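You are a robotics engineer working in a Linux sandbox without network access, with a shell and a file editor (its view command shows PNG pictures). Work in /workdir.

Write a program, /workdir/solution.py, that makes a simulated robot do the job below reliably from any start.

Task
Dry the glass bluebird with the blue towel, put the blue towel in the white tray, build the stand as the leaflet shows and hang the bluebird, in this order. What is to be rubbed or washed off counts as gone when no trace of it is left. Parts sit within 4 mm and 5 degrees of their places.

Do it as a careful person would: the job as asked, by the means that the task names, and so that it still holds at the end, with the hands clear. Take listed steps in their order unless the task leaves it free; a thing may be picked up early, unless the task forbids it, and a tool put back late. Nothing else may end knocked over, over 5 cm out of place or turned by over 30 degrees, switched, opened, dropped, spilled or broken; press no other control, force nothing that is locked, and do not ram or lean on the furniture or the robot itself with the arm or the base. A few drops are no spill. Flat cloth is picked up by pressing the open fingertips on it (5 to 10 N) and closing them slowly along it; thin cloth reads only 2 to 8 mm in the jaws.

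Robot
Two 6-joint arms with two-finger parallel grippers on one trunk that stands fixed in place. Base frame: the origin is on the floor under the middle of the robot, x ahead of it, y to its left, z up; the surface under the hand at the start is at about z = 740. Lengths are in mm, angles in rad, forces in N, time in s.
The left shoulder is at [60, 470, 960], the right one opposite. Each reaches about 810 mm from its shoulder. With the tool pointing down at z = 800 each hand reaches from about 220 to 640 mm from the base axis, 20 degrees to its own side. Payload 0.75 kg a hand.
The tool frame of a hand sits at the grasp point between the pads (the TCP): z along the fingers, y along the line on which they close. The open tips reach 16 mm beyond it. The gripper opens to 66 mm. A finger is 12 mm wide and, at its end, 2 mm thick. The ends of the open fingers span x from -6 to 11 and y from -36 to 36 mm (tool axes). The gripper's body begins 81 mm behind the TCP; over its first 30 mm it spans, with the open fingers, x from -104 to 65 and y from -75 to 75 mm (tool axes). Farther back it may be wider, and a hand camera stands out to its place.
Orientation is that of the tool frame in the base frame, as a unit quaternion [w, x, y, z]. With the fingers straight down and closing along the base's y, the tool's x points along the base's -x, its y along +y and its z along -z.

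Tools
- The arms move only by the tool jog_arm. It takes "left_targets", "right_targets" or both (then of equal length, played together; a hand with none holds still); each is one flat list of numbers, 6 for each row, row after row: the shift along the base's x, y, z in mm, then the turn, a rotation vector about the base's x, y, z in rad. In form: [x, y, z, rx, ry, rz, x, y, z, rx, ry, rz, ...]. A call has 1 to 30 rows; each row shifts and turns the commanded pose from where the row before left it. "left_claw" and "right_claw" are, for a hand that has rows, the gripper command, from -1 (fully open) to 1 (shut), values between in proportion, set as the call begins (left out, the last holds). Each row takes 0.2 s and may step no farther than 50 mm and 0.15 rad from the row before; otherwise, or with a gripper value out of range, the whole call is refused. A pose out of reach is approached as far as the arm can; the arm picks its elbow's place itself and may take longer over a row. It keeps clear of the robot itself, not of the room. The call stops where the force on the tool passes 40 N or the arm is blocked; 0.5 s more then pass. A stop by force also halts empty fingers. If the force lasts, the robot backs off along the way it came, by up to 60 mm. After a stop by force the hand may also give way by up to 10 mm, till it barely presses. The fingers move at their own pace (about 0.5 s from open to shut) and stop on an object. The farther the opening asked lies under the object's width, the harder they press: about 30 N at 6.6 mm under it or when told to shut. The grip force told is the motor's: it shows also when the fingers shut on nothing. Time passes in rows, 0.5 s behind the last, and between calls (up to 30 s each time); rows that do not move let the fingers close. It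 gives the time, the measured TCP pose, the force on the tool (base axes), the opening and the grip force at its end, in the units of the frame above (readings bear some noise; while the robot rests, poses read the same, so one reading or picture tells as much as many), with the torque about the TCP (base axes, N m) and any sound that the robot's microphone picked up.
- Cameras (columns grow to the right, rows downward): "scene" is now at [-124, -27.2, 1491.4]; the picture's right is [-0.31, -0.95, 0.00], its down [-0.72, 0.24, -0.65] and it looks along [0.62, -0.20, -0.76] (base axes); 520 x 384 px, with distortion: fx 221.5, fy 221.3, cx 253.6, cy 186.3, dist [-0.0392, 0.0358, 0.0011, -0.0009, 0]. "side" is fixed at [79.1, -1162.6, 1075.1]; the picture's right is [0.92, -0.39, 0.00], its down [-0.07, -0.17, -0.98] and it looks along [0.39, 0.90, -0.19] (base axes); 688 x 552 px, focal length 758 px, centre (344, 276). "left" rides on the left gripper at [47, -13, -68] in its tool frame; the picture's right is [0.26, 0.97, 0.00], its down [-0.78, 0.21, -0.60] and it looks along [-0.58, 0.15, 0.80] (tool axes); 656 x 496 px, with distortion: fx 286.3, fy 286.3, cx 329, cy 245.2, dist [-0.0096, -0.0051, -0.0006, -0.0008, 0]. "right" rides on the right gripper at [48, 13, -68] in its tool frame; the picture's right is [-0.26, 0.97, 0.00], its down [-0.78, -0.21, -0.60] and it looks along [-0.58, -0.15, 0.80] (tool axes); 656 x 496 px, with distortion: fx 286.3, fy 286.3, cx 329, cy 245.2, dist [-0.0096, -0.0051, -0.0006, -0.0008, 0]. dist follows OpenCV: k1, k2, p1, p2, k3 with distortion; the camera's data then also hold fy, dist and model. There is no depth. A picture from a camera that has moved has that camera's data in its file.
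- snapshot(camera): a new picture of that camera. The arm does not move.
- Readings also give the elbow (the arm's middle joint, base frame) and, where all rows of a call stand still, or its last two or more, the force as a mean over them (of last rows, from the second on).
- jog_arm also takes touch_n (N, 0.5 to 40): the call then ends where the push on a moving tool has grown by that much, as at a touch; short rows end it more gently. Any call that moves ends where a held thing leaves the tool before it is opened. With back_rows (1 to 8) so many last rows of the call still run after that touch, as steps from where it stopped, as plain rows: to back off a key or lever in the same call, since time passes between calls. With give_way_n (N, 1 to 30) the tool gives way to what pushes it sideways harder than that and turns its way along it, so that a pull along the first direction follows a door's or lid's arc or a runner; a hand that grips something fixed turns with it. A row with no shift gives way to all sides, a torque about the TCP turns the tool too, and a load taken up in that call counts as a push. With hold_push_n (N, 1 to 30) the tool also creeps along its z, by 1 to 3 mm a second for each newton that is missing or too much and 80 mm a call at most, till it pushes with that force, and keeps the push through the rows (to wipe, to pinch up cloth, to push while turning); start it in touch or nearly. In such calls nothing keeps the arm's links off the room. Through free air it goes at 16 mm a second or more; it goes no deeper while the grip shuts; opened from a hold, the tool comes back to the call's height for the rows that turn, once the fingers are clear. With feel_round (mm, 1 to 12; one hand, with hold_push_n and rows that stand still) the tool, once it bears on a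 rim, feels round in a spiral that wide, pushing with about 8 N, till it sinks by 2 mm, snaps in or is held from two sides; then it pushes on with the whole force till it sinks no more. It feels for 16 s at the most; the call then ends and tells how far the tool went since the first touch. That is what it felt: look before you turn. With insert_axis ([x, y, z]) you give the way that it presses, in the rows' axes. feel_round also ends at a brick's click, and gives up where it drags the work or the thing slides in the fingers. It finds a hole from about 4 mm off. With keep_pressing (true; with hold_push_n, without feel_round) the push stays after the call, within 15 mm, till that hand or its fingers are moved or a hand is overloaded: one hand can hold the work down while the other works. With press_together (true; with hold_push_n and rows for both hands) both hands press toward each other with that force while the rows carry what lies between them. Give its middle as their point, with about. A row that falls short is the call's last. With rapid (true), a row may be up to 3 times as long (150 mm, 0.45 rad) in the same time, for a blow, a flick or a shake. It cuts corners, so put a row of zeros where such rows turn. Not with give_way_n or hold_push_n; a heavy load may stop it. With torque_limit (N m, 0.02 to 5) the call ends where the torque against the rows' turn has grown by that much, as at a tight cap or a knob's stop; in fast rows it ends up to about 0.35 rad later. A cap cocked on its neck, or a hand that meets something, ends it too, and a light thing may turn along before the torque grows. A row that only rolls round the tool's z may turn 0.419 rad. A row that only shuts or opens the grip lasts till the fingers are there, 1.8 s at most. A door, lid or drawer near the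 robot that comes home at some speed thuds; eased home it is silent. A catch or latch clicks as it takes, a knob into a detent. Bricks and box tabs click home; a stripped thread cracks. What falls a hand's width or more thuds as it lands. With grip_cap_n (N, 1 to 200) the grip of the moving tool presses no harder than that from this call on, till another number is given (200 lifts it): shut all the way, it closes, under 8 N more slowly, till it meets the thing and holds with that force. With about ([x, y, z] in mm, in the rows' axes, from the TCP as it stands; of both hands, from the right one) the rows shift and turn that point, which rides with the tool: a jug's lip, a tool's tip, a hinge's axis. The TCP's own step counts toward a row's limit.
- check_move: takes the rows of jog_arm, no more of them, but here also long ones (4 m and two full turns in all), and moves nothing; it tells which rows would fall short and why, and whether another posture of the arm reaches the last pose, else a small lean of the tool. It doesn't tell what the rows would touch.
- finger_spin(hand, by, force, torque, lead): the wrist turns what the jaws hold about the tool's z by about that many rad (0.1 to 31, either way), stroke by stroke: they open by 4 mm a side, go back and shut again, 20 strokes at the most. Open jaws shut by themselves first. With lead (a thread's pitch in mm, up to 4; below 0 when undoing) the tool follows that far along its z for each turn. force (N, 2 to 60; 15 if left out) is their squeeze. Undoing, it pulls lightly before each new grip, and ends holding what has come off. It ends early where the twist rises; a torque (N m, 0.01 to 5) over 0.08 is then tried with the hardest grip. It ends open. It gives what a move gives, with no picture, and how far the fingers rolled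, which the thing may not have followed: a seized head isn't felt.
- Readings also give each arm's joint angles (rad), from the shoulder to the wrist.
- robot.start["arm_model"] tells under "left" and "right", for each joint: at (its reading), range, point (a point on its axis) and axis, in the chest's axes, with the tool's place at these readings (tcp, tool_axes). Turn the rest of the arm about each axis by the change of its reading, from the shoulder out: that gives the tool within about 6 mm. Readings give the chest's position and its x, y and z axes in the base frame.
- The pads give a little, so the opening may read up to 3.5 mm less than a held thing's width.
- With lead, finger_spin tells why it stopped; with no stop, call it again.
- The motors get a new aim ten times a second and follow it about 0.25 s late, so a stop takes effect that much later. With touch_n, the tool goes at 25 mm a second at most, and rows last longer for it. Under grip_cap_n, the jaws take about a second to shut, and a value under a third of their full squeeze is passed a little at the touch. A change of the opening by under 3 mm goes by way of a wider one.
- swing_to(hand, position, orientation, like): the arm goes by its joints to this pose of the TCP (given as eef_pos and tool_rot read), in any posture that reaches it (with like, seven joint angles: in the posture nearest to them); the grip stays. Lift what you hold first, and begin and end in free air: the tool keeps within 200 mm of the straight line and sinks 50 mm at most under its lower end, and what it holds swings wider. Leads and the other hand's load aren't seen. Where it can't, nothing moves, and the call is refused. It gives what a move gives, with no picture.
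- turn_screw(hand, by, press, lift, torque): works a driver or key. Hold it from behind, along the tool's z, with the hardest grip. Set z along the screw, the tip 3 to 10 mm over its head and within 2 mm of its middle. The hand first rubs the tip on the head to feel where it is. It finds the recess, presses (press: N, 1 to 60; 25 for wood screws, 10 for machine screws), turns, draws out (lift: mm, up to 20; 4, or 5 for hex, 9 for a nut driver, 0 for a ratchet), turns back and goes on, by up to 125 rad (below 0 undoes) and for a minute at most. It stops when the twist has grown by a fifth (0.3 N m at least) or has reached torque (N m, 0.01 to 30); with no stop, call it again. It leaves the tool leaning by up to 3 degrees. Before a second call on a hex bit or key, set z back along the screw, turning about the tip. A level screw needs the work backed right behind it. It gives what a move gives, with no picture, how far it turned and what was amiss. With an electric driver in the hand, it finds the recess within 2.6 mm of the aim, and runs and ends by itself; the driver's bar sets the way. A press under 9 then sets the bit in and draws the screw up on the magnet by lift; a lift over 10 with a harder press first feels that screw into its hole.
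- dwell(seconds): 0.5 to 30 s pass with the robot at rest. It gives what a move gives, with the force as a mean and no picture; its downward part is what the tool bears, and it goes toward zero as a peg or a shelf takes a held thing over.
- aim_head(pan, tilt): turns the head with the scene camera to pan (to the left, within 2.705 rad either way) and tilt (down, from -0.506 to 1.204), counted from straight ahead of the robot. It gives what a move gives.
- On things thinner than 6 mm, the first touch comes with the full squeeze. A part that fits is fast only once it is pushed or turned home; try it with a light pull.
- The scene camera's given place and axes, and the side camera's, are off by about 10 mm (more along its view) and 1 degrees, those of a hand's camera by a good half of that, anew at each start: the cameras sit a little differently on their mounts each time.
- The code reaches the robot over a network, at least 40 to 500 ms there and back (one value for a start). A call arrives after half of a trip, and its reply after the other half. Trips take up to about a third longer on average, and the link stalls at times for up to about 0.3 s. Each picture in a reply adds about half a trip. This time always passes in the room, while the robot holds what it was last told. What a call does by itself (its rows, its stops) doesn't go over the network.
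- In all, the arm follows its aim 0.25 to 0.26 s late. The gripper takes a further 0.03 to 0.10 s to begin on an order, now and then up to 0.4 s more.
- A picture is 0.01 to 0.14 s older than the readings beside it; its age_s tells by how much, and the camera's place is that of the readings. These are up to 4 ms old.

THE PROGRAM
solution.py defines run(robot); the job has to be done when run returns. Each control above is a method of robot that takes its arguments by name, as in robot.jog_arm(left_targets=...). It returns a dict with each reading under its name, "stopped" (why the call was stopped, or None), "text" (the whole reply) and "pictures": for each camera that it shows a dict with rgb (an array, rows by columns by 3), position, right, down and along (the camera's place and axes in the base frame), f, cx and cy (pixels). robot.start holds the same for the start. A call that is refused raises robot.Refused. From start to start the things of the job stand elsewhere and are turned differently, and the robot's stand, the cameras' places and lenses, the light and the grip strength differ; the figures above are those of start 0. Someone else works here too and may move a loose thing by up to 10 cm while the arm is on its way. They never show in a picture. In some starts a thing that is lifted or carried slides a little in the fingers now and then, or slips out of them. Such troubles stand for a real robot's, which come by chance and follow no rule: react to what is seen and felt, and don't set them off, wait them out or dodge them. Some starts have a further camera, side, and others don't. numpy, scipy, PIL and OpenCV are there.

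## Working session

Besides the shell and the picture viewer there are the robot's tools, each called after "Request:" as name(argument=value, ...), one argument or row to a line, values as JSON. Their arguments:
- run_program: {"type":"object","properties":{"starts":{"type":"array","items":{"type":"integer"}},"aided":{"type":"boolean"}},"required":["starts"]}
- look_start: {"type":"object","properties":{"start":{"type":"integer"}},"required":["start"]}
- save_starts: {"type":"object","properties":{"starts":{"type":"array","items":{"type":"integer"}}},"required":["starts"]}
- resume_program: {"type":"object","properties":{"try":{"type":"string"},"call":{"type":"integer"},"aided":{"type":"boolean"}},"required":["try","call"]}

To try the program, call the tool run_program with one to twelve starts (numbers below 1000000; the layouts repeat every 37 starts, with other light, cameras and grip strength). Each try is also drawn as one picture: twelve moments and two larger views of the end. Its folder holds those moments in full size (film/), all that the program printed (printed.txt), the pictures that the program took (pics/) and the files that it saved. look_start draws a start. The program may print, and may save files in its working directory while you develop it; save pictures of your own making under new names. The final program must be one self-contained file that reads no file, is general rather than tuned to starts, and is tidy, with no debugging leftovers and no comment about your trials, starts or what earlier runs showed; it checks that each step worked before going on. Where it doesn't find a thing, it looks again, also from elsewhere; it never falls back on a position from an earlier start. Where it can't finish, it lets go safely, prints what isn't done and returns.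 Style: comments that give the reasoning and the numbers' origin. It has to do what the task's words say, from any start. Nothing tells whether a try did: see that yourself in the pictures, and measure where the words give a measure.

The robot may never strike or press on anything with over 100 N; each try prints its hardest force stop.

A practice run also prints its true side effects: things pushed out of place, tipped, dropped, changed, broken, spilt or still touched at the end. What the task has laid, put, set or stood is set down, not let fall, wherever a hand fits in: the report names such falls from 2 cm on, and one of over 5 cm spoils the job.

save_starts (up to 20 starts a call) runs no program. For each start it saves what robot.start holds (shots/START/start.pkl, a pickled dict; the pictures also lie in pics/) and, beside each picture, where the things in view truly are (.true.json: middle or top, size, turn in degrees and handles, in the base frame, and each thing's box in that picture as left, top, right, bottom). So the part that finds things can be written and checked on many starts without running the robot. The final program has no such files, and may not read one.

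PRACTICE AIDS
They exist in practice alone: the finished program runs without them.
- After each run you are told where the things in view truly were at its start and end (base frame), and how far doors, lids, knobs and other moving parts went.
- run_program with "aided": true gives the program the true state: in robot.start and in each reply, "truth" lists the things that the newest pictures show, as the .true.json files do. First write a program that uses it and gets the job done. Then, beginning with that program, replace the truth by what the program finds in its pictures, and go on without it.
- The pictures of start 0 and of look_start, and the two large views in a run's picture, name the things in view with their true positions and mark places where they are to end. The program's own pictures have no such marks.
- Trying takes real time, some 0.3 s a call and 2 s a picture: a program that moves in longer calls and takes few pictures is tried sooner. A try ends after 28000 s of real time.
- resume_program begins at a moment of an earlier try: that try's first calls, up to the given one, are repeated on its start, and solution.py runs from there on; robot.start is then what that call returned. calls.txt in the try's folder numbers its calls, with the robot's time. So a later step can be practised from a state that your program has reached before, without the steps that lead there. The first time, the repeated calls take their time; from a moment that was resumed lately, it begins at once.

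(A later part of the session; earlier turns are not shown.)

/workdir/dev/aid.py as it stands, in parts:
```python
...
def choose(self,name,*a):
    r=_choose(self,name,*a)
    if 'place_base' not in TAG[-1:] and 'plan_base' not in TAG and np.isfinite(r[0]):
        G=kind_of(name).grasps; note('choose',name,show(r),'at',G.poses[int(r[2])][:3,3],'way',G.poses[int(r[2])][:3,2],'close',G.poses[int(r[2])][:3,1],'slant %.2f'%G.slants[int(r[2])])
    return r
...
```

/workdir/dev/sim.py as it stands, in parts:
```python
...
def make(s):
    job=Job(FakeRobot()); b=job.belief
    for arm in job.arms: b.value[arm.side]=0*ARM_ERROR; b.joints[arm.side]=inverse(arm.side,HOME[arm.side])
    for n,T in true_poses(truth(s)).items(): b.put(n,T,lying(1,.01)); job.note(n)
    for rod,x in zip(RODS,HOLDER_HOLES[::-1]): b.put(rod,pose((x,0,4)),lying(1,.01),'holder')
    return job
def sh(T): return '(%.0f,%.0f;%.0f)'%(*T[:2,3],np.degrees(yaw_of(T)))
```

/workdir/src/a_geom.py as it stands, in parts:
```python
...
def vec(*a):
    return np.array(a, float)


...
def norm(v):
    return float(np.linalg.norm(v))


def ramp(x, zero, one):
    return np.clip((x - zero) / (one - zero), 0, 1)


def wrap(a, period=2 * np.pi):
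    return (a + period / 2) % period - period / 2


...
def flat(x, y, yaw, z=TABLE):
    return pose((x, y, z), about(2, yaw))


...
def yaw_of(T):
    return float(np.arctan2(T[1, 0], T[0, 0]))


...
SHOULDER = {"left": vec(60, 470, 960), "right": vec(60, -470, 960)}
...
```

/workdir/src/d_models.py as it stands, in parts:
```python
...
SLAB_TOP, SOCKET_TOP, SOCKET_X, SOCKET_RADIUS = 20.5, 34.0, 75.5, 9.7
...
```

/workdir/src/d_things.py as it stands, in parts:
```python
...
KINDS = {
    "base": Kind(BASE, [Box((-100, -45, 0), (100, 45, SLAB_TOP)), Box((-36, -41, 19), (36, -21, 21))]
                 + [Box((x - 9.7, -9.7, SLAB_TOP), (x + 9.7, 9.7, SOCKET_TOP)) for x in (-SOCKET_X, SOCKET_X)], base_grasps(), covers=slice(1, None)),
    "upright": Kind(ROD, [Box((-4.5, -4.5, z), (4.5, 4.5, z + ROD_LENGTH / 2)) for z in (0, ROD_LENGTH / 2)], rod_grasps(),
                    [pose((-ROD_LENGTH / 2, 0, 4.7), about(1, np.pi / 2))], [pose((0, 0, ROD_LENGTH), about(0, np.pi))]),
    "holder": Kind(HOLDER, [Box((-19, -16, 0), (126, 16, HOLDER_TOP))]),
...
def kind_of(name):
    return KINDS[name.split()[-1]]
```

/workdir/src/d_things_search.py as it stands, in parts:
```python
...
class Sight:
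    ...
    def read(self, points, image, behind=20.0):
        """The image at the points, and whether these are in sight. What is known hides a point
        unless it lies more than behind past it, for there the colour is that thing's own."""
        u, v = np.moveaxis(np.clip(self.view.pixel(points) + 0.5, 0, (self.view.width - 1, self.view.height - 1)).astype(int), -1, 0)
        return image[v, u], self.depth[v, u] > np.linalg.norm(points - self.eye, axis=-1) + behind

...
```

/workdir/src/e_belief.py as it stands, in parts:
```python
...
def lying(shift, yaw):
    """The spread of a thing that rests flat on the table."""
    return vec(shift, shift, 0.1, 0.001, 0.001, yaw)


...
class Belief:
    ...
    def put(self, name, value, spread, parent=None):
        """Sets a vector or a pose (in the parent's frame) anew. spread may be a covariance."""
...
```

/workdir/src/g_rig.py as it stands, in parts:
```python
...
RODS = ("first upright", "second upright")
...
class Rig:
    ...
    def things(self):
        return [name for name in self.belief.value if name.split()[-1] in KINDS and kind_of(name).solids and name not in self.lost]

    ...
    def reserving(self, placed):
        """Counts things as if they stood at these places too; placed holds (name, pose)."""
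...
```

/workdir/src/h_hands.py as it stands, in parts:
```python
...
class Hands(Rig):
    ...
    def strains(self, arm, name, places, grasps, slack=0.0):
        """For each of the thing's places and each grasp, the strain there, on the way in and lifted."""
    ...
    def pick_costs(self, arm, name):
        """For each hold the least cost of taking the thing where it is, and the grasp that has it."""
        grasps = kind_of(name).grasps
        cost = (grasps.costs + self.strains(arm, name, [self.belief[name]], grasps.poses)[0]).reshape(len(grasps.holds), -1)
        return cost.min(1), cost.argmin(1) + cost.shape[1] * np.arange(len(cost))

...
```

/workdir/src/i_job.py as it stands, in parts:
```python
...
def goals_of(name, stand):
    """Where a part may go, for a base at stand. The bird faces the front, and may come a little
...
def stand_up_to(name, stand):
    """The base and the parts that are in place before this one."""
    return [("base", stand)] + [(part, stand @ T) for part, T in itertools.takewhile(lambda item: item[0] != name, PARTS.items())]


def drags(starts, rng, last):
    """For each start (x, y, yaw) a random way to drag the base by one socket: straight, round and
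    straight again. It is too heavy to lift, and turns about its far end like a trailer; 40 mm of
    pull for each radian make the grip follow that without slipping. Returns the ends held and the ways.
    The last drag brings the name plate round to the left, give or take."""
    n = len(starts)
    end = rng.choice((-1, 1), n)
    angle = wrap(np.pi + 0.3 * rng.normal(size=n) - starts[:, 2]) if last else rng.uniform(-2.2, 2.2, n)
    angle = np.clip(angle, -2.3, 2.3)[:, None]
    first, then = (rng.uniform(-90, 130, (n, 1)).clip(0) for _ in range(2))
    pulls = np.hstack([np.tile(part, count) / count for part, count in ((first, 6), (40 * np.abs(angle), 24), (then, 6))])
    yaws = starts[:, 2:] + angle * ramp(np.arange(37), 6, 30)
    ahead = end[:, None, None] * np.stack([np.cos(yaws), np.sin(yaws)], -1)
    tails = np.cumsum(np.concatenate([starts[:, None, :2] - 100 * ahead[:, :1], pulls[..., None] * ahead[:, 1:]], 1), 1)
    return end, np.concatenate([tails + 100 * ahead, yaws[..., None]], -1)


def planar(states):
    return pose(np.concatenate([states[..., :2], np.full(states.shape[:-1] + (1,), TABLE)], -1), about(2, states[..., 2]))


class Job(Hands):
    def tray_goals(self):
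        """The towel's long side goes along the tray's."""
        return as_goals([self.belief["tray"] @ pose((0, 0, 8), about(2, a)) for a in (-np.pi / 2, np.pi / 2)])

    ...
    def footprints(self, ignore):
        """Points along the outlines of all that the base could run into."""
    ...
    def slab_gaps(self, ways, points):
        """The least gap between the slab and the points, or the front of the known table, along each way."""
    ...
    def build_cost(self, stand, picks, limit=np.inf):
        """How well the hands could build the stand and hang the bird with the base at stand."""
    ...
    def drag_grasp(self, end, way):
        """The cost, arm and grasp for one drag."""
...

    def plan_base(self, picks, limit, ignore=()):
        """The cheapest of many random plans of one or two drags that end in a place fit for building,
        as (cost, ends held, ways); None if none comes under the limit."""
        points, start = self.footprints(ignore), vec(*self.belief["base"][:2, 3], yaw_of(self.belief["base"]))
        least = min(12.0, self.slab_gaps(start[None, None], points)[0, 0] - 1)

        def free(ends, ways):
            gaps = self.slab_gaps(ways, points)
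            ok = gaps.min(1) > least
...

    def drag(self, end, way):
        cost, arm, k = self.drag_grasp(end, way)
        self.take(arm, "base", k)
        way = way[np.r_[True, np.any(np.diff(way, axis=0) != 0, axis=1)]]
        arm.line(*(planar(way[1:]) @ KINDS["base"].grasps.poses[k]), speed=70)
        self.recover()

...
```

```bash
cd /workdir && cat dev/aid.py dev/sim.py dev/tp.py dev/show.py dev/tab.py
```

```text
import pickle, copy, time, traceback
np.set_printoptions(precision=1,suppress=True,linewidth=170)
LOG=[]; CALLS=[]; TAG=['']; TRACE=[]; RIG=[]
def note(*a): TRACE.append('%5.0f %3d '%(RIG[0].last['clock'] if RIG else 0,len(LOG))+'  '*(len(TAG)-1)+' '.join(str(x) for x in a))
_look=Arm.look
def look(self):
    v=_look(self)
    LOG.append(dict(name=TAG[-1],side=self.side,jpg=cv2.imencode('.png',np.clip(v.rgb*110,0,255).astype(np.uint8))[1],view={k:x for k,x in v.__dict__.items() if k not in('rgb','hidden','maps')},opening=self.opening,
       value=copy.deepcopy(self.belief.value),parent=dict(self.belief.parent),joints=dict(self.belief.joints),slot=dict(self.belief.slot),P=self.belief.P.astype(np.float32),clock=self.rig.last['clock'],fits=[],
       held=[a.held for a in self.rig.arms],lost=set(self.rig.lost)))
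    v.entry=LOG[-1]
    return v
Arm.look=look
_fit=Belief.fit
def fit(self,views,names,*a,**k):
    f=_fit(self,views,names,*a,**k); val=self.changed(f.step); f.names=names; f.logs=[]
    f.moved=gap_between(self.value[names[0]],val[names[0]])
    for v in views:
        if hasattr(v,'entry') and f.count:
            f.logs.append(dict(names=list(names),share=f.share,count=f.count,surprise=f.surprise,camera=self.frame(v.name,val),poses=[self.frame(n,val) for n in names],ok=False)); v.entry['fits'].append(f.logs[-1])
    return f
Belief.fit=fit
_trusted=Rig.trusted
def trusted(self,f,*a):
    ok=_trusted(self,f,*a)
    for l in f.logs: l['ok']=ok
    if f.count: note('fit' if ok else 'NOFIT',f.names[0],'%.2f/%d/%.0f'%(f.share,f.count,f.surprise),'d%.1f/%.1f'%(norm(f.moved[:3]),57*norm(f.moved[3:])))
    return ok
Rig.trusted=trusted
_call=Rig.call
def call(self,name,**a):
    o=_call(self,name,**a)
    if not RIG: RIG.append(self)
    if o.get('stopped') or 'hear' in o['text'] or 'sound' in o['text']: note('REPLY',o['text'][:300].replace('\n',' '))
    CALLS.append(dict(name=name,tag=TAG[-1],args=a,reply={k:v for k,v in o.items() if k!='pictures'},cmd={x.side:x.command.copy() for x in self.arms},tool={x.side:x.tool for x in self.arms},look=len(LOG)))
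    return o
Rig.call=call
def show(x):
    if isinstance(x,Arm): return x.side[0].upper()
    if isinstance(x,(str,int,bool,np.integer)): return str(x)
    if isinstance(x,float): return '%.2f'%x
    if isinstance(x,np.ndarray) and x.shape==(4,4): return '(%.0f,%.0f,%.0f;%.0f)'%(*x[:3,3],np.degrees(yaw_of(x)))
    if isinstance(x,tuple) and len(x)<4: return '<'+','.join(show(y) for y in x)+'>'
    return '.'
def traced(cls,name,result=False):
    f=getattr(cls,name)
    def g(self,*a,**k):
        if not result: note(name,*[show(x) for x in a])
        TAG.append(name); t0=time.time()
        try: r=f(self,*a,**k)
        except Trouble as e:
            if not hasattr(e,'noted'): note('TROUBLE',e); e.noted=1
            raise
        finally: TAG.pop()
        if result: note(name,*[show(x) for x in a],'->',show(r),'%.0fs'%(time.time()-t0))
        return r
    setattr(cls,name,g)
for n in 'survey locate spot_hook take pinch check_hold let_go set_down put_by recover wipe stow_towel place_base drag set_aside line_up insert mount confirm withdraw'.split(): traced(Job,n)
for n in 'wet_panes plan_base best_goal stations spot_towel'.split(): traced(Job,n,True)
_choose=Job.choose
def choose(self,name,*a):
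    r=_choose(self,name,*a)
    if 'place_base' not in TAG[-1:] and 'plan_base' not in TAG and np.isfinite(r[0]):
        G=kind_of(name).grasps; note('choose',name,show(r),'at',G.poses[int(r[2])][:3,3],'way',G.poses[int(r[2])][:3,2],'close',G.poses[int(r[2])][:3,1],'slant %.2f'%G.slants[int(r[2])])
    return r
Job.choose=choose
_glints=glints
def glints(*a):
    g=_glints(*a); note('glints',' '.join('-' if np.isnan(x) else str(int(100*x)) for x in g)); return g
_line=Arm.line
def line(self,*p,**k):
    _line(self,*p,**k)
    if self.rig.touching or TAG[-1] in ('insert','mount'): note('line miss',gap_between(p[-1],self.tool)[:3],'F',np.round(self.value('wrist_force')),'gap',self.opening)
Arm.line=line
_run=run
def run(robot):
    try: _run(robot)
    except Exception: traceback.print_exc(); note(traceback.format_exc())
    finally:
        pickle.dump(LOG,open('log.pkl','wb')); pickle.dump(CALLS,open('calls.pkl','wb')); open('trace.txt','w').write('\n'.join(TRACE)+'\n')
        print('clock',RIG[0].last['clock'],'looks',len(LOG))
# offline planning tests on the true layouts (no robot)
exec(open('/workdir/dev/dv.py').read())
import json,time
class FakeRobot:
    Refused=KeyError
    def __init__(s): s.start=pickle.load(open('/workdir/shots/0/start.pkl','rb'))
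def truth(s):
    T={}
    for f in glob.glob(f'/workdir/shots/{s}/pics/*.true.json')+glob.glob(f'/workdir/shots/{s+37}/pics/*.true.json'):
        for t in json.load(open(f))['things']: T[(t['name'],round(t.get('centre',t.get('top'))[1]/30) if 'upright' in t['name'] else 0)]=t
    return list(T.values())
def true_poses(truth):
    out={}
    for t in truth:
        n=t['name']; c=np.array(t.get('centre',t.get('top',[0,0,0])),float); yaw=np.radians(t.get('yaw',0)); tilt=t.get('tilt',0)
        R=about(2,yaw)@about(0,np.radians(tilt))
        if n=='slate stand base': out['base']=flat(*c[:2],yaw)
        if n=='glass bluebird': out['bird']=flat(*c[:2],yaw,785); out['block']=flat(*c[:2],yaw)
        if n=='dish': out['tray']=flat(*c[:2],yaw)
        if n=='blue towel': out['towel']=flat(*c[:2],0)
        if n=='oak cross bar': out['bar']=pose(c,R)
        if n=='brass hook':
            if 80<tilt<120: R=about(2,yaw)@about(1,np.pi/2)
            out['hook']=pose(c-R@vec(0,-18,-1),R)
        if n=='bluebird stand leaflet': out['leaflet']=flat(*(c-R@vec(0,96,0))[:2],yaw)
    b=out['bird'][:3,3]; out['holder']=flat(b[0]+104,b[1]-400,-np.pi/2)
    out.setdefault('leaflet',flat(max(b[0]+175,out['base'][0,3]+85),b[1]-220,-np.pi/2))
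    out.setdefault('hook',flat(638,-357,0)@HOOK_RESTS[3])
    return out
def make(s):
    job=Job(FakeRobot()); b=job.belief
    for arm in job.arms: b.value[arm.side]=0*ARM_ERROR; b.joints[arm.side]=inverse(arm.side,HOME[arm.side])
    for n,T in true_poses(truth(s)).items(): b.put(n,T,lying(1,.01)); job.note(n)
    for rod,x in zip(RODS,HOLDER_HOLES[::-1]): b.put(rod,pose((x,0,4)),lying(1,.01),'holder')
    return job
def sh(T): return '(%.0f,%.0f;%.0f)'%(*T[:2,3],np.degrees(yaw_of(T)))
exec(open('/workdir/dev/sim.py').read())
for s in map(int,sys.argv[1:]):
    job=make(s); b=job.belief; t0=time.time(); b.put('towel',job.tray_goals()[0][0],lying(1,.01))
    picks={name:{arm:job.pick_costs(arm,name) for arm in job.arms} for name in ("bird","hook","bar",*RODS)}; t1=time.time()
    print(s,sh(b['base']),' '.join('%.1f'%min(p[0].min() for p in picks[n].values()) for n in picks),end=' ')
    here=job.build_cost(b['base'],picks); print('here %.1f'%here,end=' ')
    for ign in ((),('hook','bar')):
        p=job.plan_base(picks,np.inf,ign)
        print('| none' if p is None else '| %.1f '%p[0]+' '.join(sh(planar(w[-1])) for w in p[2])+' b%.1f'%job.build_cost(planar(p[2][-1][-1]),picks),end=' ')
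    print('%.0f %.0fs'%(t1-t0,time.time()-t1),flush=True)
exec(open('/workdir/dev/dv.py').read())
import sys
# usage: show.py RUN cols scale [tags or index ranges a:b]  (draws the fits)
L=load('/workdir/runs/%s/log.pkl'%sys.argv[1]); want=sys.argv[4:]
def pick(k,l):
    for w in want:
        if w==l['name'] or w==str(k): return True
        if ':' in w:
            a,b=w.split(':'); 
            if k in range(len(L))[int(a) if a else None:int(b) if b else None]: return True
    return not want
ims=[]
for k,l in enumerate(L):
    if not pick(k,l): continue
    v,b=relog(l); im=np.clip(v.rgb[...,::-1]*135,0,255).astype(np.uint8).copy(); txt='%d %s %s'%(k,l['name'],l['side'][0])
    for j,f in enumerate(l.get('fits',[])):
        if not os.environ.get('RAW'): draw(v,f['camera'],[(kind_of(n).edges,T) for n,T in zip(f['names'],f['poses'])],im=im,col=(0,255,0) if f['share']>.62 else (0,0,255))
        cv2.putText(im,'%s %.2f/%d/%.0f'%(f['names'][0],f['share'],f['count'],f['surprise']),(5,485-22*j),0,.7,(0,255,255),2)
    ims.append(cv2.putText(im,txt,(5,20),0,.7,(0,0,255),2))
mont(ims,int(sys.argv[2]),sc=float(sys.argv[3]))
import json,glob,pickle,os
for s in range(40):
    if not os.path.exists(f'shots/{s}'): continue
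    T={}
    for f in glob.glob(f'shots/{s}/pics/*.true.json'):
        for t in json.load(open(f))['things']:
            c=t.get('centre',t.get('top'))
            T[(t['name'],tuple(c))]=t
    d=pickle.load(open(f'shots/{s}/start.pkl','rb'))
    out=[]
    for n in ['glass bluebird','blue towel','dish','slate stand base','brass upright','oak cross bar','brass hook']:
        for (nn,c),t in T.items():
            if nn==n: out.append(f"{n.split()[-1][:4]}({c[0]:.0f},{c[1]:.0f},{c[2]:.0f};{t.get('yaw','')}{'/'+str(t['tilt']) if t.get('tilt') else ''})")
    print(s,'S' if 'side' in d else '-',' '.join(out))
```

```bash
cd /workdir && cat dev/dv.py | head -60; python3 dev/tab.py; cat > dev/t.py <<'E'
exec(open('/workdir/dev/sim.py').read())
s=int(sys.argv[1])
job=make(s); b=job.belief; b.put('towel',job.tray_goals()[0][0],lying(1,.01))
for n in job.things(): print(n,sh(b[n]))
print(job.low,job.high)
points,start=job.footprints(()),vec(*b['base'][:2,3],yaw_of(b['base']))
print(job.slab_gaps(start[None,None],points))
for last in (True,False):
    e,w=drags(np.tile(start,(600,1)),job.rng,last); g=job.slab_gaps(w,points).min(1); print(last,(g>12).sum(),(g>5).sum()); print(np.round(w[g>12][:12,-1]*(1,1,57.3)))
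picks={name:{arm:job.pick_costs(arm,name) for arm in job.arms} for name in ("bird","hook","bar",*RODS)}
for st in (flat(380,-122,np.radians(175)),flat(420,-100,np.pi)):
  job.lost={'base'}
  for name in ("bird", "hook", "bar", *RODS[::-1]):
    with job.reserving(stand_up_to(name,st)):
        print(name,job.choose(name,goals_of(name,st),picks[name])[0],[p[0].min() for p in picks[name].values()])
E
python3 dev/t.py 0
```

```text
import sys,os,pickle,glob
_src=''.join(open(f).read() for f in sorted(glob.glob('/workdir/src/*.py')))
exec(compile(_src,'SRC','exec'))
np.set_printoptions(precision=2,suppress=True,linewidth=170)
def draw(view,camera,things,sc=1,crop=None,im=None,col=(0,0,255)):
    if im is None:
        im=np.clip(view.rgb[...,::-1]*130,0,255).astype(np.uint8)
        im=cv2.resize(im,None,fx=sc,fy=sc,interpolation=cv2.INTER_CUBIC)
    for k,(m,T) in enumerate(things):
        rows=visible_outline(view,camera,things,k)
        for u in view.pixel(at(T,rows[:,:3]),camera):
            cv2.circle(im,(int(((u[0]+.5)*sc-.5)*16),int(((u[1]+.5)*sc-.5)*16)),12,col,-1,cv2.LINE_AA,4)
    if crop is not None: im=im[int(crop[1]*sc):int(crop[3]*sc),int(crop[0]*sc):int(crop[2]*sc)]
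    return im
def mont(ims,cols,name='/workdir/dev/m.png',sc=1):
    H=max(i.shape[0] for i in ims); W=max(i.shape[1] for i in ims)
    out=np.zeros(((len(ims)+cols-1)//cols*H,cols*W,3),np.uint8)
    for k,i in enumerate(ims): out[k//cols*H:k//cols*H+i.shape[0],k%cols*W:k%cols*W+i.shape[1]]=i if i.ndim==3 else i[...,None]
    if sc!=1: out=cv2.resize(out,None,fx=sc,fy=sc,interpolation=cv2.INTER_AREA)
    cv2.imwrite(name,out)
def load(p): return pickle.load(open(p,'rb'))
def read_pose(last,h):
    w,x,y,z=last[h+'_tool_rot']; return pose(last[h+'_eef_pos'],Rotation.from_quat([x,y,z,w]).as_matrix())
def read_q(last,h):
    s=-1 if h=='left' else 1
    return np.delete(last[h+'_joint angles'],2)*vec(s,1,1,s,1,s)
from scipy.spatial import cKDTree
def dimfit(scene,x,spread,reaches,extra=None):
    "like Fit, but the model's own shape may depend on x"
    first=np.array(x,float); x=first.copy(); spread=np.asarray(spread,float)
    for reach in reaches:
        found=[]; S0=scene(x)
        for v,(view,camera,things) in enumerate(S0):
            for k,(m,T) in enumerate(things):
                rows=visible_outline(view,camera,things,k)
                if len(rows): found.append((v,k,rows[:,:3],at(inv(T),camera[:3,3]))+find_edges(view,camera,T,rows,reach))
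        def misses(y,shape):
            s=scene(y); out=[]
            for v,k,pts,eye,e,n,_ in found:
                if shape:
                    allp=np.vstack([r for sh in s[v][2][k][0] for r in sh.outline(eye)])[:,:3]
                    pts=allp[cKDTree(allp).query(pts)[1]]
                out.append(((s[v][0].pixel(at(s[v][2][k][1],pts),s[v][1])-e)*n).sum(1))
            return np.concatenate(out)
        trust=np.clip(np.concatenate([f[6] for f in found])/0.04-0.25,0,1)
        steps=np.diag(np.minimum(spread,1.0)*1e-3); r=misses(x,False)
        J=np.array([(misses(x+d,i<dimfit.n)-r)/d.max() for i,d in enumerate(steps)]).T
        J[np.abs(J)>5000]=0
        J[:,:dimfit.n][np.abs(J[:,:dimfit.n])>30]=0
        prior=lambda y: np.r_[(y-first)/spread,extra(y) if extra else []]
        p=prior(x); P=np.array([(prior(x+d)-p)/d.max() for d in steps]).T
        move=np.zeros(len(x))
        for scale in (1,.5,.3,.25,.25):
            w=trust/(1+((r+J@move)/(scale*reach))**2)**2/(0.5+.25*reach)**2
            I=J.T@(J*w[:,None])+P.T@P; move=-np.linalg.solve(I,J.T@(w*r)+P.T@p)
        x=x+move
    r=r+J@move; good=(trust>.3)&(abs(r)<1)
    print('dimfit share',good.mean(),'rms',np.sqrt((r[good]**2).mean()),'n',len(r))
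    return x,np.sqrt(np.diag(np.linalg.inv(I)))
def relog(l,final=None):
0 - blue(491,120,787;-90.0) towe(383,-50,748;) dish(418,-261,744;-90.0) base(585,-95,757;-76.0) upri(595,-280,847;-90.0) upri(595,-330,847;-90.0) bar(510,-459,748;14.0) hook(515,-507,747;75.0/90)
1 - blue(491,220,787;-90.0) towe(383,50,748;) dish(380,-245,744;-89.0) base(584,0,757;102.0) upri(595,-180,847;-90.0) upri(595,-230,847;-90.0) bar(534,-292,748;103.0) hook(424,-74,746;78.0/32)
2 - blue(441,170,787;-90.0) towe(333,0,748;) dish(377,-290,744;-96.0) base(544,-86,757;87.0) upri(545,-230,847;-90.0) upri(545,-280,847;-90.0) bar(714,-411,748;-115.0)
3 - blue(441,220,787;-90.0) towe(333,50,748;) dish(357,-256,744;-97.0) base(547,4,757;92.0) upri(545,-180,847;-90.0) upri(545,-230,847;-90.0) bar(438,10,748;100.0) hook(492,-168,746;-94.0/32)
4 - blue(441,220,787;-90.0) towe(333,50,748;) dish(338,-231,744;-92.0) base(479,20,757;-89.0) upri(545,-180,847;-90.0) upri(545,-230,847;-90.0) bar(544,-368,748;-125.0) hook(470,-138,746;-156.0/32)
5 - blue(491,220,787;-90.0) towe(383,50,748;) dish(380,-206,744;-93.0) base(528,19,757;-84.0) upri(595,-180,847;-90.0) upri(595,-230,847;-90.0) bar(531,-217,748;-115.0) hook(590,-390,746;43.0/32)
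6 - blue(491,220,787;-90.0) towe(383,50,748;) dish(378,-231,744;-85.0) base(562,15,757;51.0) upri(595,-180,847;-90.0) upri(595,-230,847;-90.0) bar(701,-303,748;39.0) hook(519,-162,746;-89.0/32)
7 - blue(491,170,787;-90.0) towe(383,0,748;) dish(387,-297,744;-77.0) base(536,-29,757;-78.0) upri(595,-230,847;-90.0) upri(595,-280,847;-90.0) bar(533,-296,748;-79.0)
8 - blue(441,170,787;-90.0) towe(333,0,748;) dish(377,-306,744;116.0) base(498,-12,757;115.0) upri(545,-230,847;-90.0) upri(545,-280,847;-90.0) bar(663,-372,748;84.0) hook(579,-229,746;-154.0/32)
9 - blue(441,270,787;-90.0) towe(333,100,748;) dish(345,-121,744;-87.0) base(528,39,757;-104.0) upri(545,-130,847;-90.0) upri(545,-180,847;-90.0) bar(651,-335,748;175.0) hook(566,-301,746;-26.0/32)
10 - blue(491,270,787;-90.0) towe(383,100,748;) dish(384,-171,744;-92.0) base(533,82,757;81.0) upri(595,-130,847;-90.0) upri(595,-180,847;-90.0) bar(524,-288,748;107.0) hook(536,-240,754;-107.0/11)
11 - blue(441,270,787;-90.0) towe(333,100,748;) dish(363,-166,744;87.0) base(479,89,757;-99.0) upri(545,-130,847;-90.0) upri(545,-180,847;-90.0) bar(498,-154,748;90.0) hook(481,-316,746;-14.0/32)
12 - blue(441,170,787;-90.0) towe(333,0,748;) dish(349,-280,744;-96.0) base(471,-8,757;-90.0) upri(545,-230,847;-90.0) upri(545,-280,847;-90.0) bar(571,-416,748;27.0) hook(483,-273,746;-45.0/32)
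13 - blue(491,220,787;-90.0) towe(383,50,748;) dish(378,-190,744;-95.0) base(554,22,757;-104.0) upri(595,-180,847;-90.0) upri(595,-230,847;-90.0) bar(532,-224,748;-102.0) hook(521,-371,746;27.0/32)
14 - blue(441,120,787;-90.0) towe(333,-50,748;) dish(345,-330,744;-93.0) base(528,-53,757;-68.0) upri(545,-280,847;-90.0) upri(545,-330,847;-90.0) bar(496,-368,748;-90.0) hook(550,-242,746;-98.0/32)
15 - blue(491,120,787;-90.0) towe(383,-50,748;) dish(413,-354,744;-92.0) base(536,-74,757;74.0) upri(595,-280,847;-90.0) upri(595,-330,847;-90.0) bar(545,-384,748;92.0) hook(649,-407,746;59.0/32)
16 - blue(491,220,787;-90.0) towe(383,50,748;) dish(382,-206,744;-84.0) base(548,9,757;90.0) upri(595,-180,847;-90.0) upri(595,-230,847;-90.0) bar(372,-63,748;5.0) hook(552,-186,746;91.0/32)
17 - blue(441,120,787;-90.0) towe(333,-50,748;) dish(340,-359,744;-85.0) base(496,-60,757;105.0) upri(545,-280,847;-90.0) upri(545,-330,847;-90.0) bar(491,-383,748;-85.0) hook(538,-506,746;-23.0/32)
18 - blue(491,220,787;-90.0) towe(383,50,748;) dish(378,-208,744;-83.0) base(558,58,757;-109.0) upri(595,-180,847;-90.0) upri(595,-230,847;-90.0) bar(525,-214,748;-75.0) hook(510,-250,747;15.0/90)
19 - blue(441,270,787;-90.0) towe(333,100,748;) dish(355,-204,744;-87.0) base(505,70,757;-70.0) upri(545,-130,847;-90.0) upri(545,-180,847;-90.0) bar(651,-300,748;-163.0) hook(664,-303,763;91.0/90)
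20 - blue(441,170,787;-90.0) towe(333,0,748;) dish(344,-299,744;-86.0) base(538,-10,757;83.0) upri(545,-230,847;-90.0) upri(545,-280,847;-90.0) bar(490,-371,748;-91.0) hook(478,-306,755;61.0/7)
21 - blue(441,170,787;-90.0) towe(333,0,748;) dish(369,-248,744;177.0) base(537,-38,757;-93.0) upri(545,-230,847;-90.0) upri(545,-280,847;-90.0) bar(624,-388,748;176.0) hook(389,-105,746;136.0/32)
22 - blue(441,170,787;-90.0) towe(333,0,748;) dish(345,-260,744;-86.0) base(519,-6,757;84.0) upri(545,-230,847;-90.0) upri(545,-280,847;-90.0) bar(496,-255,748;-80.0) hook(571,-184,746;-55.0/32)
23 - blue(491,320,787;-90.0) towe(383,150,748;) dish(385,-97,744;-93.0) base(597,96,757;-98.0) upri(595,-80,847;-90.0) upri(595,-130,847;-90.0) bar(610,-271,748;167.0) hook(421,34,746;-88.0/32)
24 - blue(441,170,787;-90.0) towe(333,0,748;) dish(383,-294,744;-107.0) base(511,-16,757;-131.0) upri(545,-230,847;-90.0) upri(545,-280,847;-90.0) bar(619,-397,748;93.0) hook(642,-355,754;-72.0/10)
25 - blue(491,170,787;-90.0) towe(383,0,748;) dish(383,-312,744;-99.0) base(554,-45,757;80.0) upri(595,-230,847;-90.0) upri(595,-280,847;-90.0) bar(544,-288,748;90.0) hook(396,-107,746;165.0/32)
26 - blue(491,220,787;-90.0) towe(383,50,748;) dish(383,-220,744;-82.0) base(532,8,757;89.0) upri(595,-180,847;-90.0) upri(595,-230,847;-90.0) bar(434,-399,748;-12.0) hook(420,-389,755;-19.0/7)
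27 - blue(491,220,787;-90.0) towe(383,50,748;) dish(380,-246,744;-86.0) base(571,39,757;-68.0) upri(595,-180,847;-90.0) upri(595,-230,847;-90.0) bar(731,-371,748;-95.0) hook(503,-320,746;-36.0/32)
28 - blue(491,220,787;-90.0) towe(383,50,748;) dish(375,-163,744;-92.0) base(551,5,757;-97.0) upri(595,-180,847;-90.0) upri(595,-230,847;-90.0) bar(540,-272,748;-85.0) hook(594,-318,746;-126.0/32)
29 - blue(441,170,787;-90.0) towe(333,0,748;) dish(364,-218,744;10.0) base(510,14,757;-85.0) upri(545,-230,847;-90.0) upri(545,-280,847;-90.0) bar(537,-438,748;-46.0) hook(618,-366,746;-107.0/32)
30 - blue(441,170,787;-90.0) towe(333,0,748;) dish(394,-360,744;79.0) base(484,-87,757;77.0) upri(545,-230,847;-90.0) upri(545,-280,847;-90.0) bar(668,-319,748;-41.0) hook(644,-327,746;-156.0/32)
31 - blue(491,220,787;-90.0) towe(383,50,748;) dish(398,-193,744;-86.0) base(541,73,757;75.0) upri(595,-180,847;-90.0) upri(595,-230,847;-90.0) bar(531,-266,748;-77.0) hook(541,-215,754;-41.0/9)
32 - blue(491,220,787;-90.0) towe(383,50,748;) dish(373,-201,744;-91.0) base(553,20,757;66.0) upri(595,-180,847;-90.0) upri(595,-230,847;-90.0) bar(656,-411,748;1.0) hook(530,-155,746;160.0/32)
33 - blue(441,170,787;-90.0) towe(333,0,748;) dish(342,-247,744;-85.0) base(494,-6,757;-89.0) upri(545,-230,847;-90.0) upri(545,-280,847;-90.0) bar(487,-268,748;-88.0) hook(485,-264,761;-6.0/107)
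34 - blue(491,120,787;-90.0) towe(383,-50,748;) dish(387,-343,744;-86.0) base(562,-83,757;74.0) upri(595,-280,847;-90.0) upri(595,-330,847;-90.0) bar(728,-427,748;8.0) hook(526,-294,746;162.0/32)
35 - blue(491,120,787;-90.0) towe(383,-50,748;) dish(389,-316,744;-96.0) base(517,-73,757;95.0) upri(595,-280,847;-90.0) upri(595,-330,847;-90.0) bar(527,-297,748;-84.0) hook(667,-342,746;-106.0/32)
36 - blue(491,70,787;-90.0) towe(383,-100,748;) dish(393,-360,744;-82.0) base(583,-119,757;94.0) upri(595,-330,847;-90.0) upri(595,-380,847;-90.0) bar(657,-503,748;-72.0) hook(550,-320,746;136.0/32)
37 - blue(491,120,787;-90.0) towe(383,-50,748;) dish(418,-261,744;-90.0) base(585,-95,757;-76.0) upri(595,-280,847;-90.0) upri(595,-330,847;-90.0) bar(510,-459,748;14.0) hook(515,-507,747;75.0/90)
38 - blue(491,220,787;-90.0) towe(383,50,748;) dish(380,-245,744;-89.0) base(584,0,757;102.0) upri(595,-180,847;-90.0) upri(595,-230,847;-90.0) bar(534,-292,748;103.0) hook(424,-74,746;78.0/32)
39 - blue(441,170,787;-90.0) towe(333,0,748;) dish(377,-290,744;-96.0) base(544,-86,757;87.0) upri(545,-230,847;-90.0) upri(545,-280,847;-90.0) bar(714,-411,748;-115.0) hook(768,-353,757;163.0/180)
towel (418,-261;-180)
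bird (491,120;-90)
block (491,120;-90)
tray (418,-261;-90)
base (585,-95;-76)
bar (510,-459;14)
hook (498,-501;75)
holder (595,-280;-90)
leaflet (670,-100;-90)
first upright (595,-330;-90)
second upright (595,-280;-90)
[ 308.   -520.79] [652.86 173.  ]
[[13.35]]
True 0 0
[]
False 28 46
[[ 502.  -61.  -37.]
 [ 560. -108.  -91.]
 [ 546.  -97.  -55.]
 [ 573.  -44.  -76.]
 [ 459.  -57.  -40.]
 [ 549.  -62.  -61.]
 [ 579.  -94.  -73.]
 [ 525. -103.  -44.]
 [ 473.  -50.  -36.]
 [ 473.  -91.  -16.]
 [ 568. -105.  -87.]
 [ 496.  -95.  -29.]]
bird 2.433106283409632 [np.float64(1.2878778290086543), np.float64(inf)]
hook inf [np.float64(inf), np.float64(1.6089347367600155)]
bar 1.2091897825448474 [np.float64(inf), np.float64(0.7564490902564176)]
second upright 1.2058079122669767 [np.float64(inf), np.float64(0.6660887653750274)]
first upright 1.1051257588774699 [np.float64(inf), np.float64(0.6348346841630337)]
bird 2.5124283583505562 [np.float64(1.2878778290086543), np.float64(inf)]
hook inf [np.float64(inf), np.float64(1.6089347367600155)]
bar 1.360697585255721 [np.float64(inf), np.float64(0.7564490902564176)]
second upright 1.151288312804837 [np.float64(inf), np.float64(0.6660887653750274)]
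first upright 1.147108752233157 [np.float64(inf), np.float64(0.6348346841630337)]
```

```bash
cd /workdir && cat > dev/t.py <<'E'
exec(open('/workdir/dev/sim.py').read())
s=int(sys.argv[1])
job=make(s); b=job.belief; b.put('towel',job.tray_goals()[0][0],lying(1,.01))
print(' '.join(n+sh(b[n]) for n in job.things()))
picks={name:{arm:job.pick_costs(arm,name) for arm in job.arms} for name in ("bird","hook","bar",*RODS)}
points=job.footprints(('hook','bar')); job.lost={'hook','bar'}
t0=time.time(); n=0
ys=range(200,-301,-40)
print(' '*9,' '.join('%4d'%y for y in ys))
for yaw in (120,150,180,210,240,270,300):
  for x in range(600,299,-50):
    row=[]
    for y in ys:
        st=vec(x,y,np.radians(yaw))
        if job.slab_gaps(st[None,None],points)[0,0]<5: row.append('   .'); continue
        T=flat(*st); c=job.build_cost(T,picks); n+=1
        if np.isfinite(c): row.append('%4.0f'%c)
        else:
            w=''; job.lost={'hook','bar','base'}
            for name in ("bird", "hook", "bar", *RODS[::-1]):
                with job.reserving(stand_up_to(name,T)):
                    p=picks[name] if name not in('hook','bar') else {job.right:(kind_of(name).grasps.hold_costs,picks[name][job.right][1])}
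                    if not np.isfinite(job.choose(name,goals_of(name,T),p)[0]): w+={'bird':'V'}.get(name,name[0])
            job.lost={'hook','bar'}
            row.append('%4s'%w[:4])
    if any(r!='   .' for r in row): print('%4d %4d'%(yaw,x),' '.join(row),flush=True)
print((time.time()-t0)/n)
E
(python3 dev/t.py 0 > dev/o0.txt & python3 dev/t.py 10 > dev/o1.txt; wait); cat dev/o0.txt dev/o1.txt
```

```text
towel(418,-261;-180) bird(491,120;-90) block(491,120;-90) tray(418,-261;-90) base(585,-95;-76) bar(510,-459;14) hook(498,-501;75) holder(595,-280;-90) leaflet(670,-100;-90) first upright(595,-330;-90) second upright(595,-280;-90)
           200  160  120   80   40    0  -40  -80 -120 -160 -200 -240 -280
 120  600 Vhbs    .    .    .    .    .    .    .    .    .    .    .    .
 120  550    .    .    .    .    .    .    V    V    V    .    .    .    .
 120  500    .    .    .    .    .    .    V    .    .    .    .    .    .
 120  450    .    .    .    .    .    .    V    .    .    .    .    .    .
 120  400    .    .    .    .    .    V    V    .    .    .    .    .    .
 150  600 Vhbs    .    .    .    .    .    .    .    .    .    .    .    .
 150  550    .    .    .    .    .    .    V    V    V    .    .    .    .
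 150  500    .    .    .    .    .    .   27    V    .    .    .    .    .
 150  450    .    .    .    .    .   25   25    .    .    .    .    .    .
 180  550    .    .    .    .    .   22   19   19    .    .    .    .    .
 180  500    .    .    .    .    .   18   18   17    .    .    .    .    .
 180  450    .    .    .    .    .   18   17   16    .    .    .    .    .
 210  550    .    .    .    .    .   20   19    .    .    .    .    .    .
 210  500    .    .    .    .    .    .   19    .    .    .    .    .    .
 210  450    .    .    .    .    .    .   18    .    .    .    .    .    .
 240  550    .    .    .    .    .    .   18    .    .    .    .    .    .
 240  500    .    .    .    .    .    .   17    .    .    .    .    .    .
 240  450    .    .    .    .    .    .   17    .    .    .    .    .    .
 240  400    .    .    .    .    .    .   17    .    .    .    .    .    .
 270  600 hbsf  hbf   hf   hf   hf   29   27    V    V    .    .    .    .
 270  550    .    .    .    .    .    .   20    .    .    .    .    .    .
 270  500    .    .    .    .    .    .   18    .    .    .    .    .    .
 270  450    .    .    .    .    .    .   17    .    .    .    .    .    .
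 270  400    .    .    .    .    .    .   17    .    .    .    .    .    .
 270  350   Vf    V    V    V    V    V    V    .    .    .    .    .    .
 300  600 hbsf    .    .    .    .    .    .    .    .    .    .    .    .
 300  550    .    .    .    .    .    .    V    V    V    .    .    .    .
 300  500    .    .    .    .    .    .    V    .    .    .    .    .    .
 300  450    .    .    .    .    .    .    V    .    .    .    .    .    .
 300  400    .    .    .    .    .    V    V    .    .    .    .    .    .
0.06374037070352523
towel(384,-171;178) bird(491,270;-90) block(491,270;-90) tray(384,-171;-92) base(533,82;81) bar(524,-288;107) hook(553,-245;-107) holder(595,-130;-90) leaflet(666,50;-90) first upright(595,-180;-90) second upright(595,-130;-90)
           200  160  120   80   40    0  -40  -80 -120 -160 -200 -240 -280
 120  550    .    .    .    V    V    V    .    .    .    .    .    .    .
 120  500    .    .    .    V    V    V    .    .    .    .    .    .    .
 120  450    .    .    .    V    V    .    .    .    .    .    .    .    .
 120  400    .   27   26   22   20    .    .    .    .    .    .    .    .
 150  550    .    .    .   28    V    .    .    .    .    .    .    .    .
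 150  500    .    .   27   26   22   22    .    .    .    .    .    .    .
 150  450    .   27   25   21   20   20    .    .    .    .    .    .    .
 180  550    .   hf   hf   hf   26   25    .    .    .    .    .    .    .
 180  500    .   hf    f   26   24   14    .    .    .    .    .    .    .
 180  450    .    f   26   25   15   10    .    .    .    .    .    .    .
 180  400    .   26   25   20   11    9    .    .    .    .    .    .    .
 210  550    .    .    f    f    .   15    .    .    .    .    .    .    .
 210  500    .    .    f   19   12    .    .    .    .    .    .    .    .
 210  450    .    .   25   16   11    .    .    .    .    .    .    .    .
 240  550    .    .    f    f    f   15    .    .    .    .    .    .    .
 240  500    .    .    .   18   12    .    .    .    .    .    .    .    .
 240  450    .    .    .   12   11    .    .    .    .    .    .    .    .
 240  400    .    .   14   11   10    .    .    .    .    .    .    .    .
 270  600 hbsf  hbf   hf   hf   hf   29    .    .    .    .    .    .    .
 270  550    .    .   hf   hf   26   25    .    .    .    .    .    .    .
 270  500    .    .    f   26   16    .    .    .    .    .    .    .    .
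 270  450    .    .   28   15   11    .    .    .    .    .    .    .    .
 270  400    .    .   16   11   10    .    .    .    .    .    .    .    .
 270  350    f   17   13   11   11    .    .    .    .    .    .    .    .
 300  550    .    .    .   27    V    V    .    .    .    .    .    .    .
 300  500    .    .    .   26   26    V    .    .    .    .    .    .    .
 300  450    .    .    .   25   19    .    .    .    .    .    .    .    .
 300  400    .   26   25   19   16    .    .    .    .    .    .    .    .
0.05660755706555916
```

```bash
cd /workdir && python3 - <<'E'
import re
p='src/i_job.py'; s=open(p).read()
a=s.index('def drags(starts'); b=s.index('def planar(')
s=s[:a]+'''def drags(starts, rng):
    """For each start (x, y, yaw) a random way to drag the base by one socket: straight, round and
    straight again. It is too heavy to lift, and turns about its far end like a trailer; 30 mm or
    more of pull for each radian let the grip follow that. Returns the ends held and the ways."""
    n = len(starts)
    end, angle = rng.choice((-1, 1), n), rng.uniform(-2.2, 2.2, (n, 1))
    first, then, radius = (rng.uniform(low, 130, (n, 1)).clip(least) for low, least in ((-130, 0), (0, 0), (-50, 30)))
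    angle *= rng.random((n, 1)) ** 0.4
    pulls = np.hstack([np.tile(part, count) / count for part, count in ((first, 6), (radius * np.abs(angle), 20), (then, 6))])
    yaws = starts[:, 2:] + angle * ramp(np.arange(33), 6, 26)
    ahead = end[:, None, None] * np.stack([np.cos(yaws), np.sin(yaws)], -1)
    tails = np.cumsum(np.concatenate([starts[:, None, :2] - 100 * ahead[:, :1], pulls[..., None] * ahead[:, 1:]], 1), 1)
    return end, np.concatenate([tails + 100 * ahead, yaws[..., None]], -1)


def socket_distance(states, end, side):
    """From a shoulder, seen from above."""
    sockets = states[..., :2] + SOCKET_X * np.asarray(end)[..., None] * np.stack([np.cos(states[..., 2]), np.sin(states[..., 2])], -1)
    return np.linalg.norm(sockets - SHOULDER[side][:2], axis=-1)


'''+s[b:]
a=s.index('    def plan_base('); b=s.index('    def drag(self')
s=s[:a]+'''    def drag_plans(self, ignore):
        """Random plans of up to three drags that keep clear of things and within 700 mm of a shoulder,
        each as (cost, ends held, ways). They are grouped by where they lead, the cheapest first."""
        start, cells = vec(*self.belief["base"][:2, 3], yaw_of(self.belief["base"])), {}
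        points = self.footprints(ignore)
        points = points[np.linalg.norm(points - start[:2], axis=1) < 380]
        least = min(12.0, self.slab_gaps(start[None, None], points)[0, 0] - 1)
        level = [(0.0, [], [])]
        for _ in range(3):
            parents = [level[k] for k in self.rng.integers(len(level), size=2000)]
            ends, ways = drags(np.array([ways[-1][-1] if ways else start for _, _, ways in parents]), self.rng)
            gaps = self.slab_gaps(ways, points)
            far = np.min([np.maximum.accumulate(socket_distance(ways, ends[:, None], side), 1) for side in SHOULDER], 0)
            counts = np.logical_and.accumulate((gaps > least) & (far < 700), 1).sum(1)
            for (cost, before, earlier), end, way, gap, reach, count in zip(parents, ends, ways, gaps, far, counts):
                for n in range(count, 4, -4):
                    length = np.linalg.norm(np.diff(way[:n] * (1, 1, 100), axis=0), axis=1).sum()
                    own = 1.5 + length / 300 + 15 / (gap[3:n].min().clip(0) + 5) + 15 / (gap[n - 1].clip(0) + 5) + 2 * ramp(reach[n - 1], 590, 700)
                    if length > 20:
                        cell = tuple(np.round(vec(*way[n - 1, :2], wrap(way[n - 1, 2])) / (25, 25, 0.2)))
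                        cells.setdefault(cell, []).append((cost + own, before + [end], earlier + [way[:n]]))
            cells = {cell: sorted(plans, key=lambda plan: plan[0])[:4] for cell, plans in cells.items()}
            level = [plans[0] for plans in cells.values()] or level
        return list(cells.values())

    def plan_base(self, picks, limit, ignore=()):
        """The cheapest plan that ends in a place fit for building; None if none comes under the limit."""
        groups = self.drag_plans(ignore) if limit > 5 else []
        if not groups:
            return None
        # The whole cost takes long to reckon, so the places are first sorted by what asks most of them:
        # hanging the bird, and the right arm's reach to the farther socket.
        states = np.array([plans[0][2][-1][-1] for plans in groups])
        hung, was = goals_of("bird", np.eye(4))[0][0], self.lost
        self.lost = was | {"base", *ignore}
        hanging = [(self.strains(arm, "bird", planar(states) @ hung, KINDS["bird"].grasps.holds) + picks["bird"][arm][0]).min(1) for arm in self.arms]
        reaching = np.maximum(*[socket_distance(states, end, "right") for end in (-1, 1)])
        rank = [plans[0][0] for plans in groups] + np.min(hanging, 0) + np.maximum(reaching - 560, 0) / 15
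        self.lost, best, reckoned = was | set(ignore), None, 0
        for k in np.argsort(rank)[:min(80, np.isfinite(rank).sum())]:
            for cost, ends, ways in groups[k]:
                cost += sum(0.5 * self.drag_grasp(end, way)[0] for end, way in zip(ends, ways))
                if cost < limit:
                    cost, reckoned = cost + self.build_cost(planar(ways[-1][-1]), picks, limit - cost), reckoned + 1
                    if cost < limit:
                        best, limit = (cost, ends, ways), cost
                    break
            if reckoned >= 16:
                break
        self.lost = was
        return best

'''+s[b:]
open(p,'w').write(s)
E
(python3 dev/tp.py 0 1 2 3 4 5 > dev/o0.txt 2>&1 & python3 dev/tp.py 6 7 8 9 10 11 > dev/o1.txt 2>&1; wait); cat dev/o0.txt dev/o1.txt
```

```text
0 (585,-95;-76) 1.3 1.6 0.8 0.6 0.7 here inf | 28.9 (556,-36;-71) (515,-54;-96) b18.2 | 31.8 (537,-56;-60) (567,-35;-81) (511,-45;-112) b16.6 0 6s
1 (584,0;102) 1.1 0.9 1.1 0.6 0.7 here inf | 15.1 (412,4;170) b9.9 | 13.2 (423,-41;179) b8.2 0 7s
2 (544,-86;87) 1.1 inf 4.9 0.6 0.6 here inf | 24.0 (389,-107;169) b18.7 | 24.2 (386,-126;176) b18.5 0 8s
3 (547,4;92) 1.1 0.9 1.3 0.6 0.7 here inf | none | 13.1 (396,-67;-176) b8.6 0 8s
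4 (479,20;-89) 1.1 0.9 0.9 0.6 0.7 here 12.1 | 13.0 (416,7;-121) b9.6 | 12.8 (437,-16;-109) b9.4 0 11s
5 (528,19;-84) 1.1 0.9 1.3 0.6 0.7 here 20.0 | 14.9 (408,47;-156) b10.0 | 14.9 (408,47;-156) b10.1 0 9s
6 (562,15;51) 1.1 0.9 1.9 0.6 0.7 here inf | 24.6 (404,33;149) b17.8 | 21.7 (588,-43;82) (397,-43;157) b9.5 0 8s
7 (536,-29;-78) 1.2 4.1 1.5 0.6 0.7 here 26.1 | 20.1 (482,-63;-107) b16.5 | 20.6 (461,-63;-115) b16.5 0 10s
8 (498,-12;115) 1.1 inf 4.3 0.6 0.6 here inf | 21.7 (394,-67;176) b18.3 | 21.7 (405,-64;172) b18.4 0 9s
9 (528,39;-104) 1.0 0.7 1.3 0.7 0.7 here 20.1 | 28.3 (487,55;-80) b24.7 | 22.2 (521,12;-104) b17.9 0 7s
10 (533,82;81) 1.1 0.7 0.9 0.7 0.7 here inf | 17.6 (540,66;86) (401,-4;-180) b9.0 | 19.5 (537,47;86) (410,4;164) b10.7 0 7s
11 (479,89;-99) 1.0 0.7 4.5 0.7 0.7 here 22.6 | 20.1 (376,77;-145) (409,31;-176) b12.7 | 20.6 (372,62;-143) (415,11;-179) b12.2 0 11s
```

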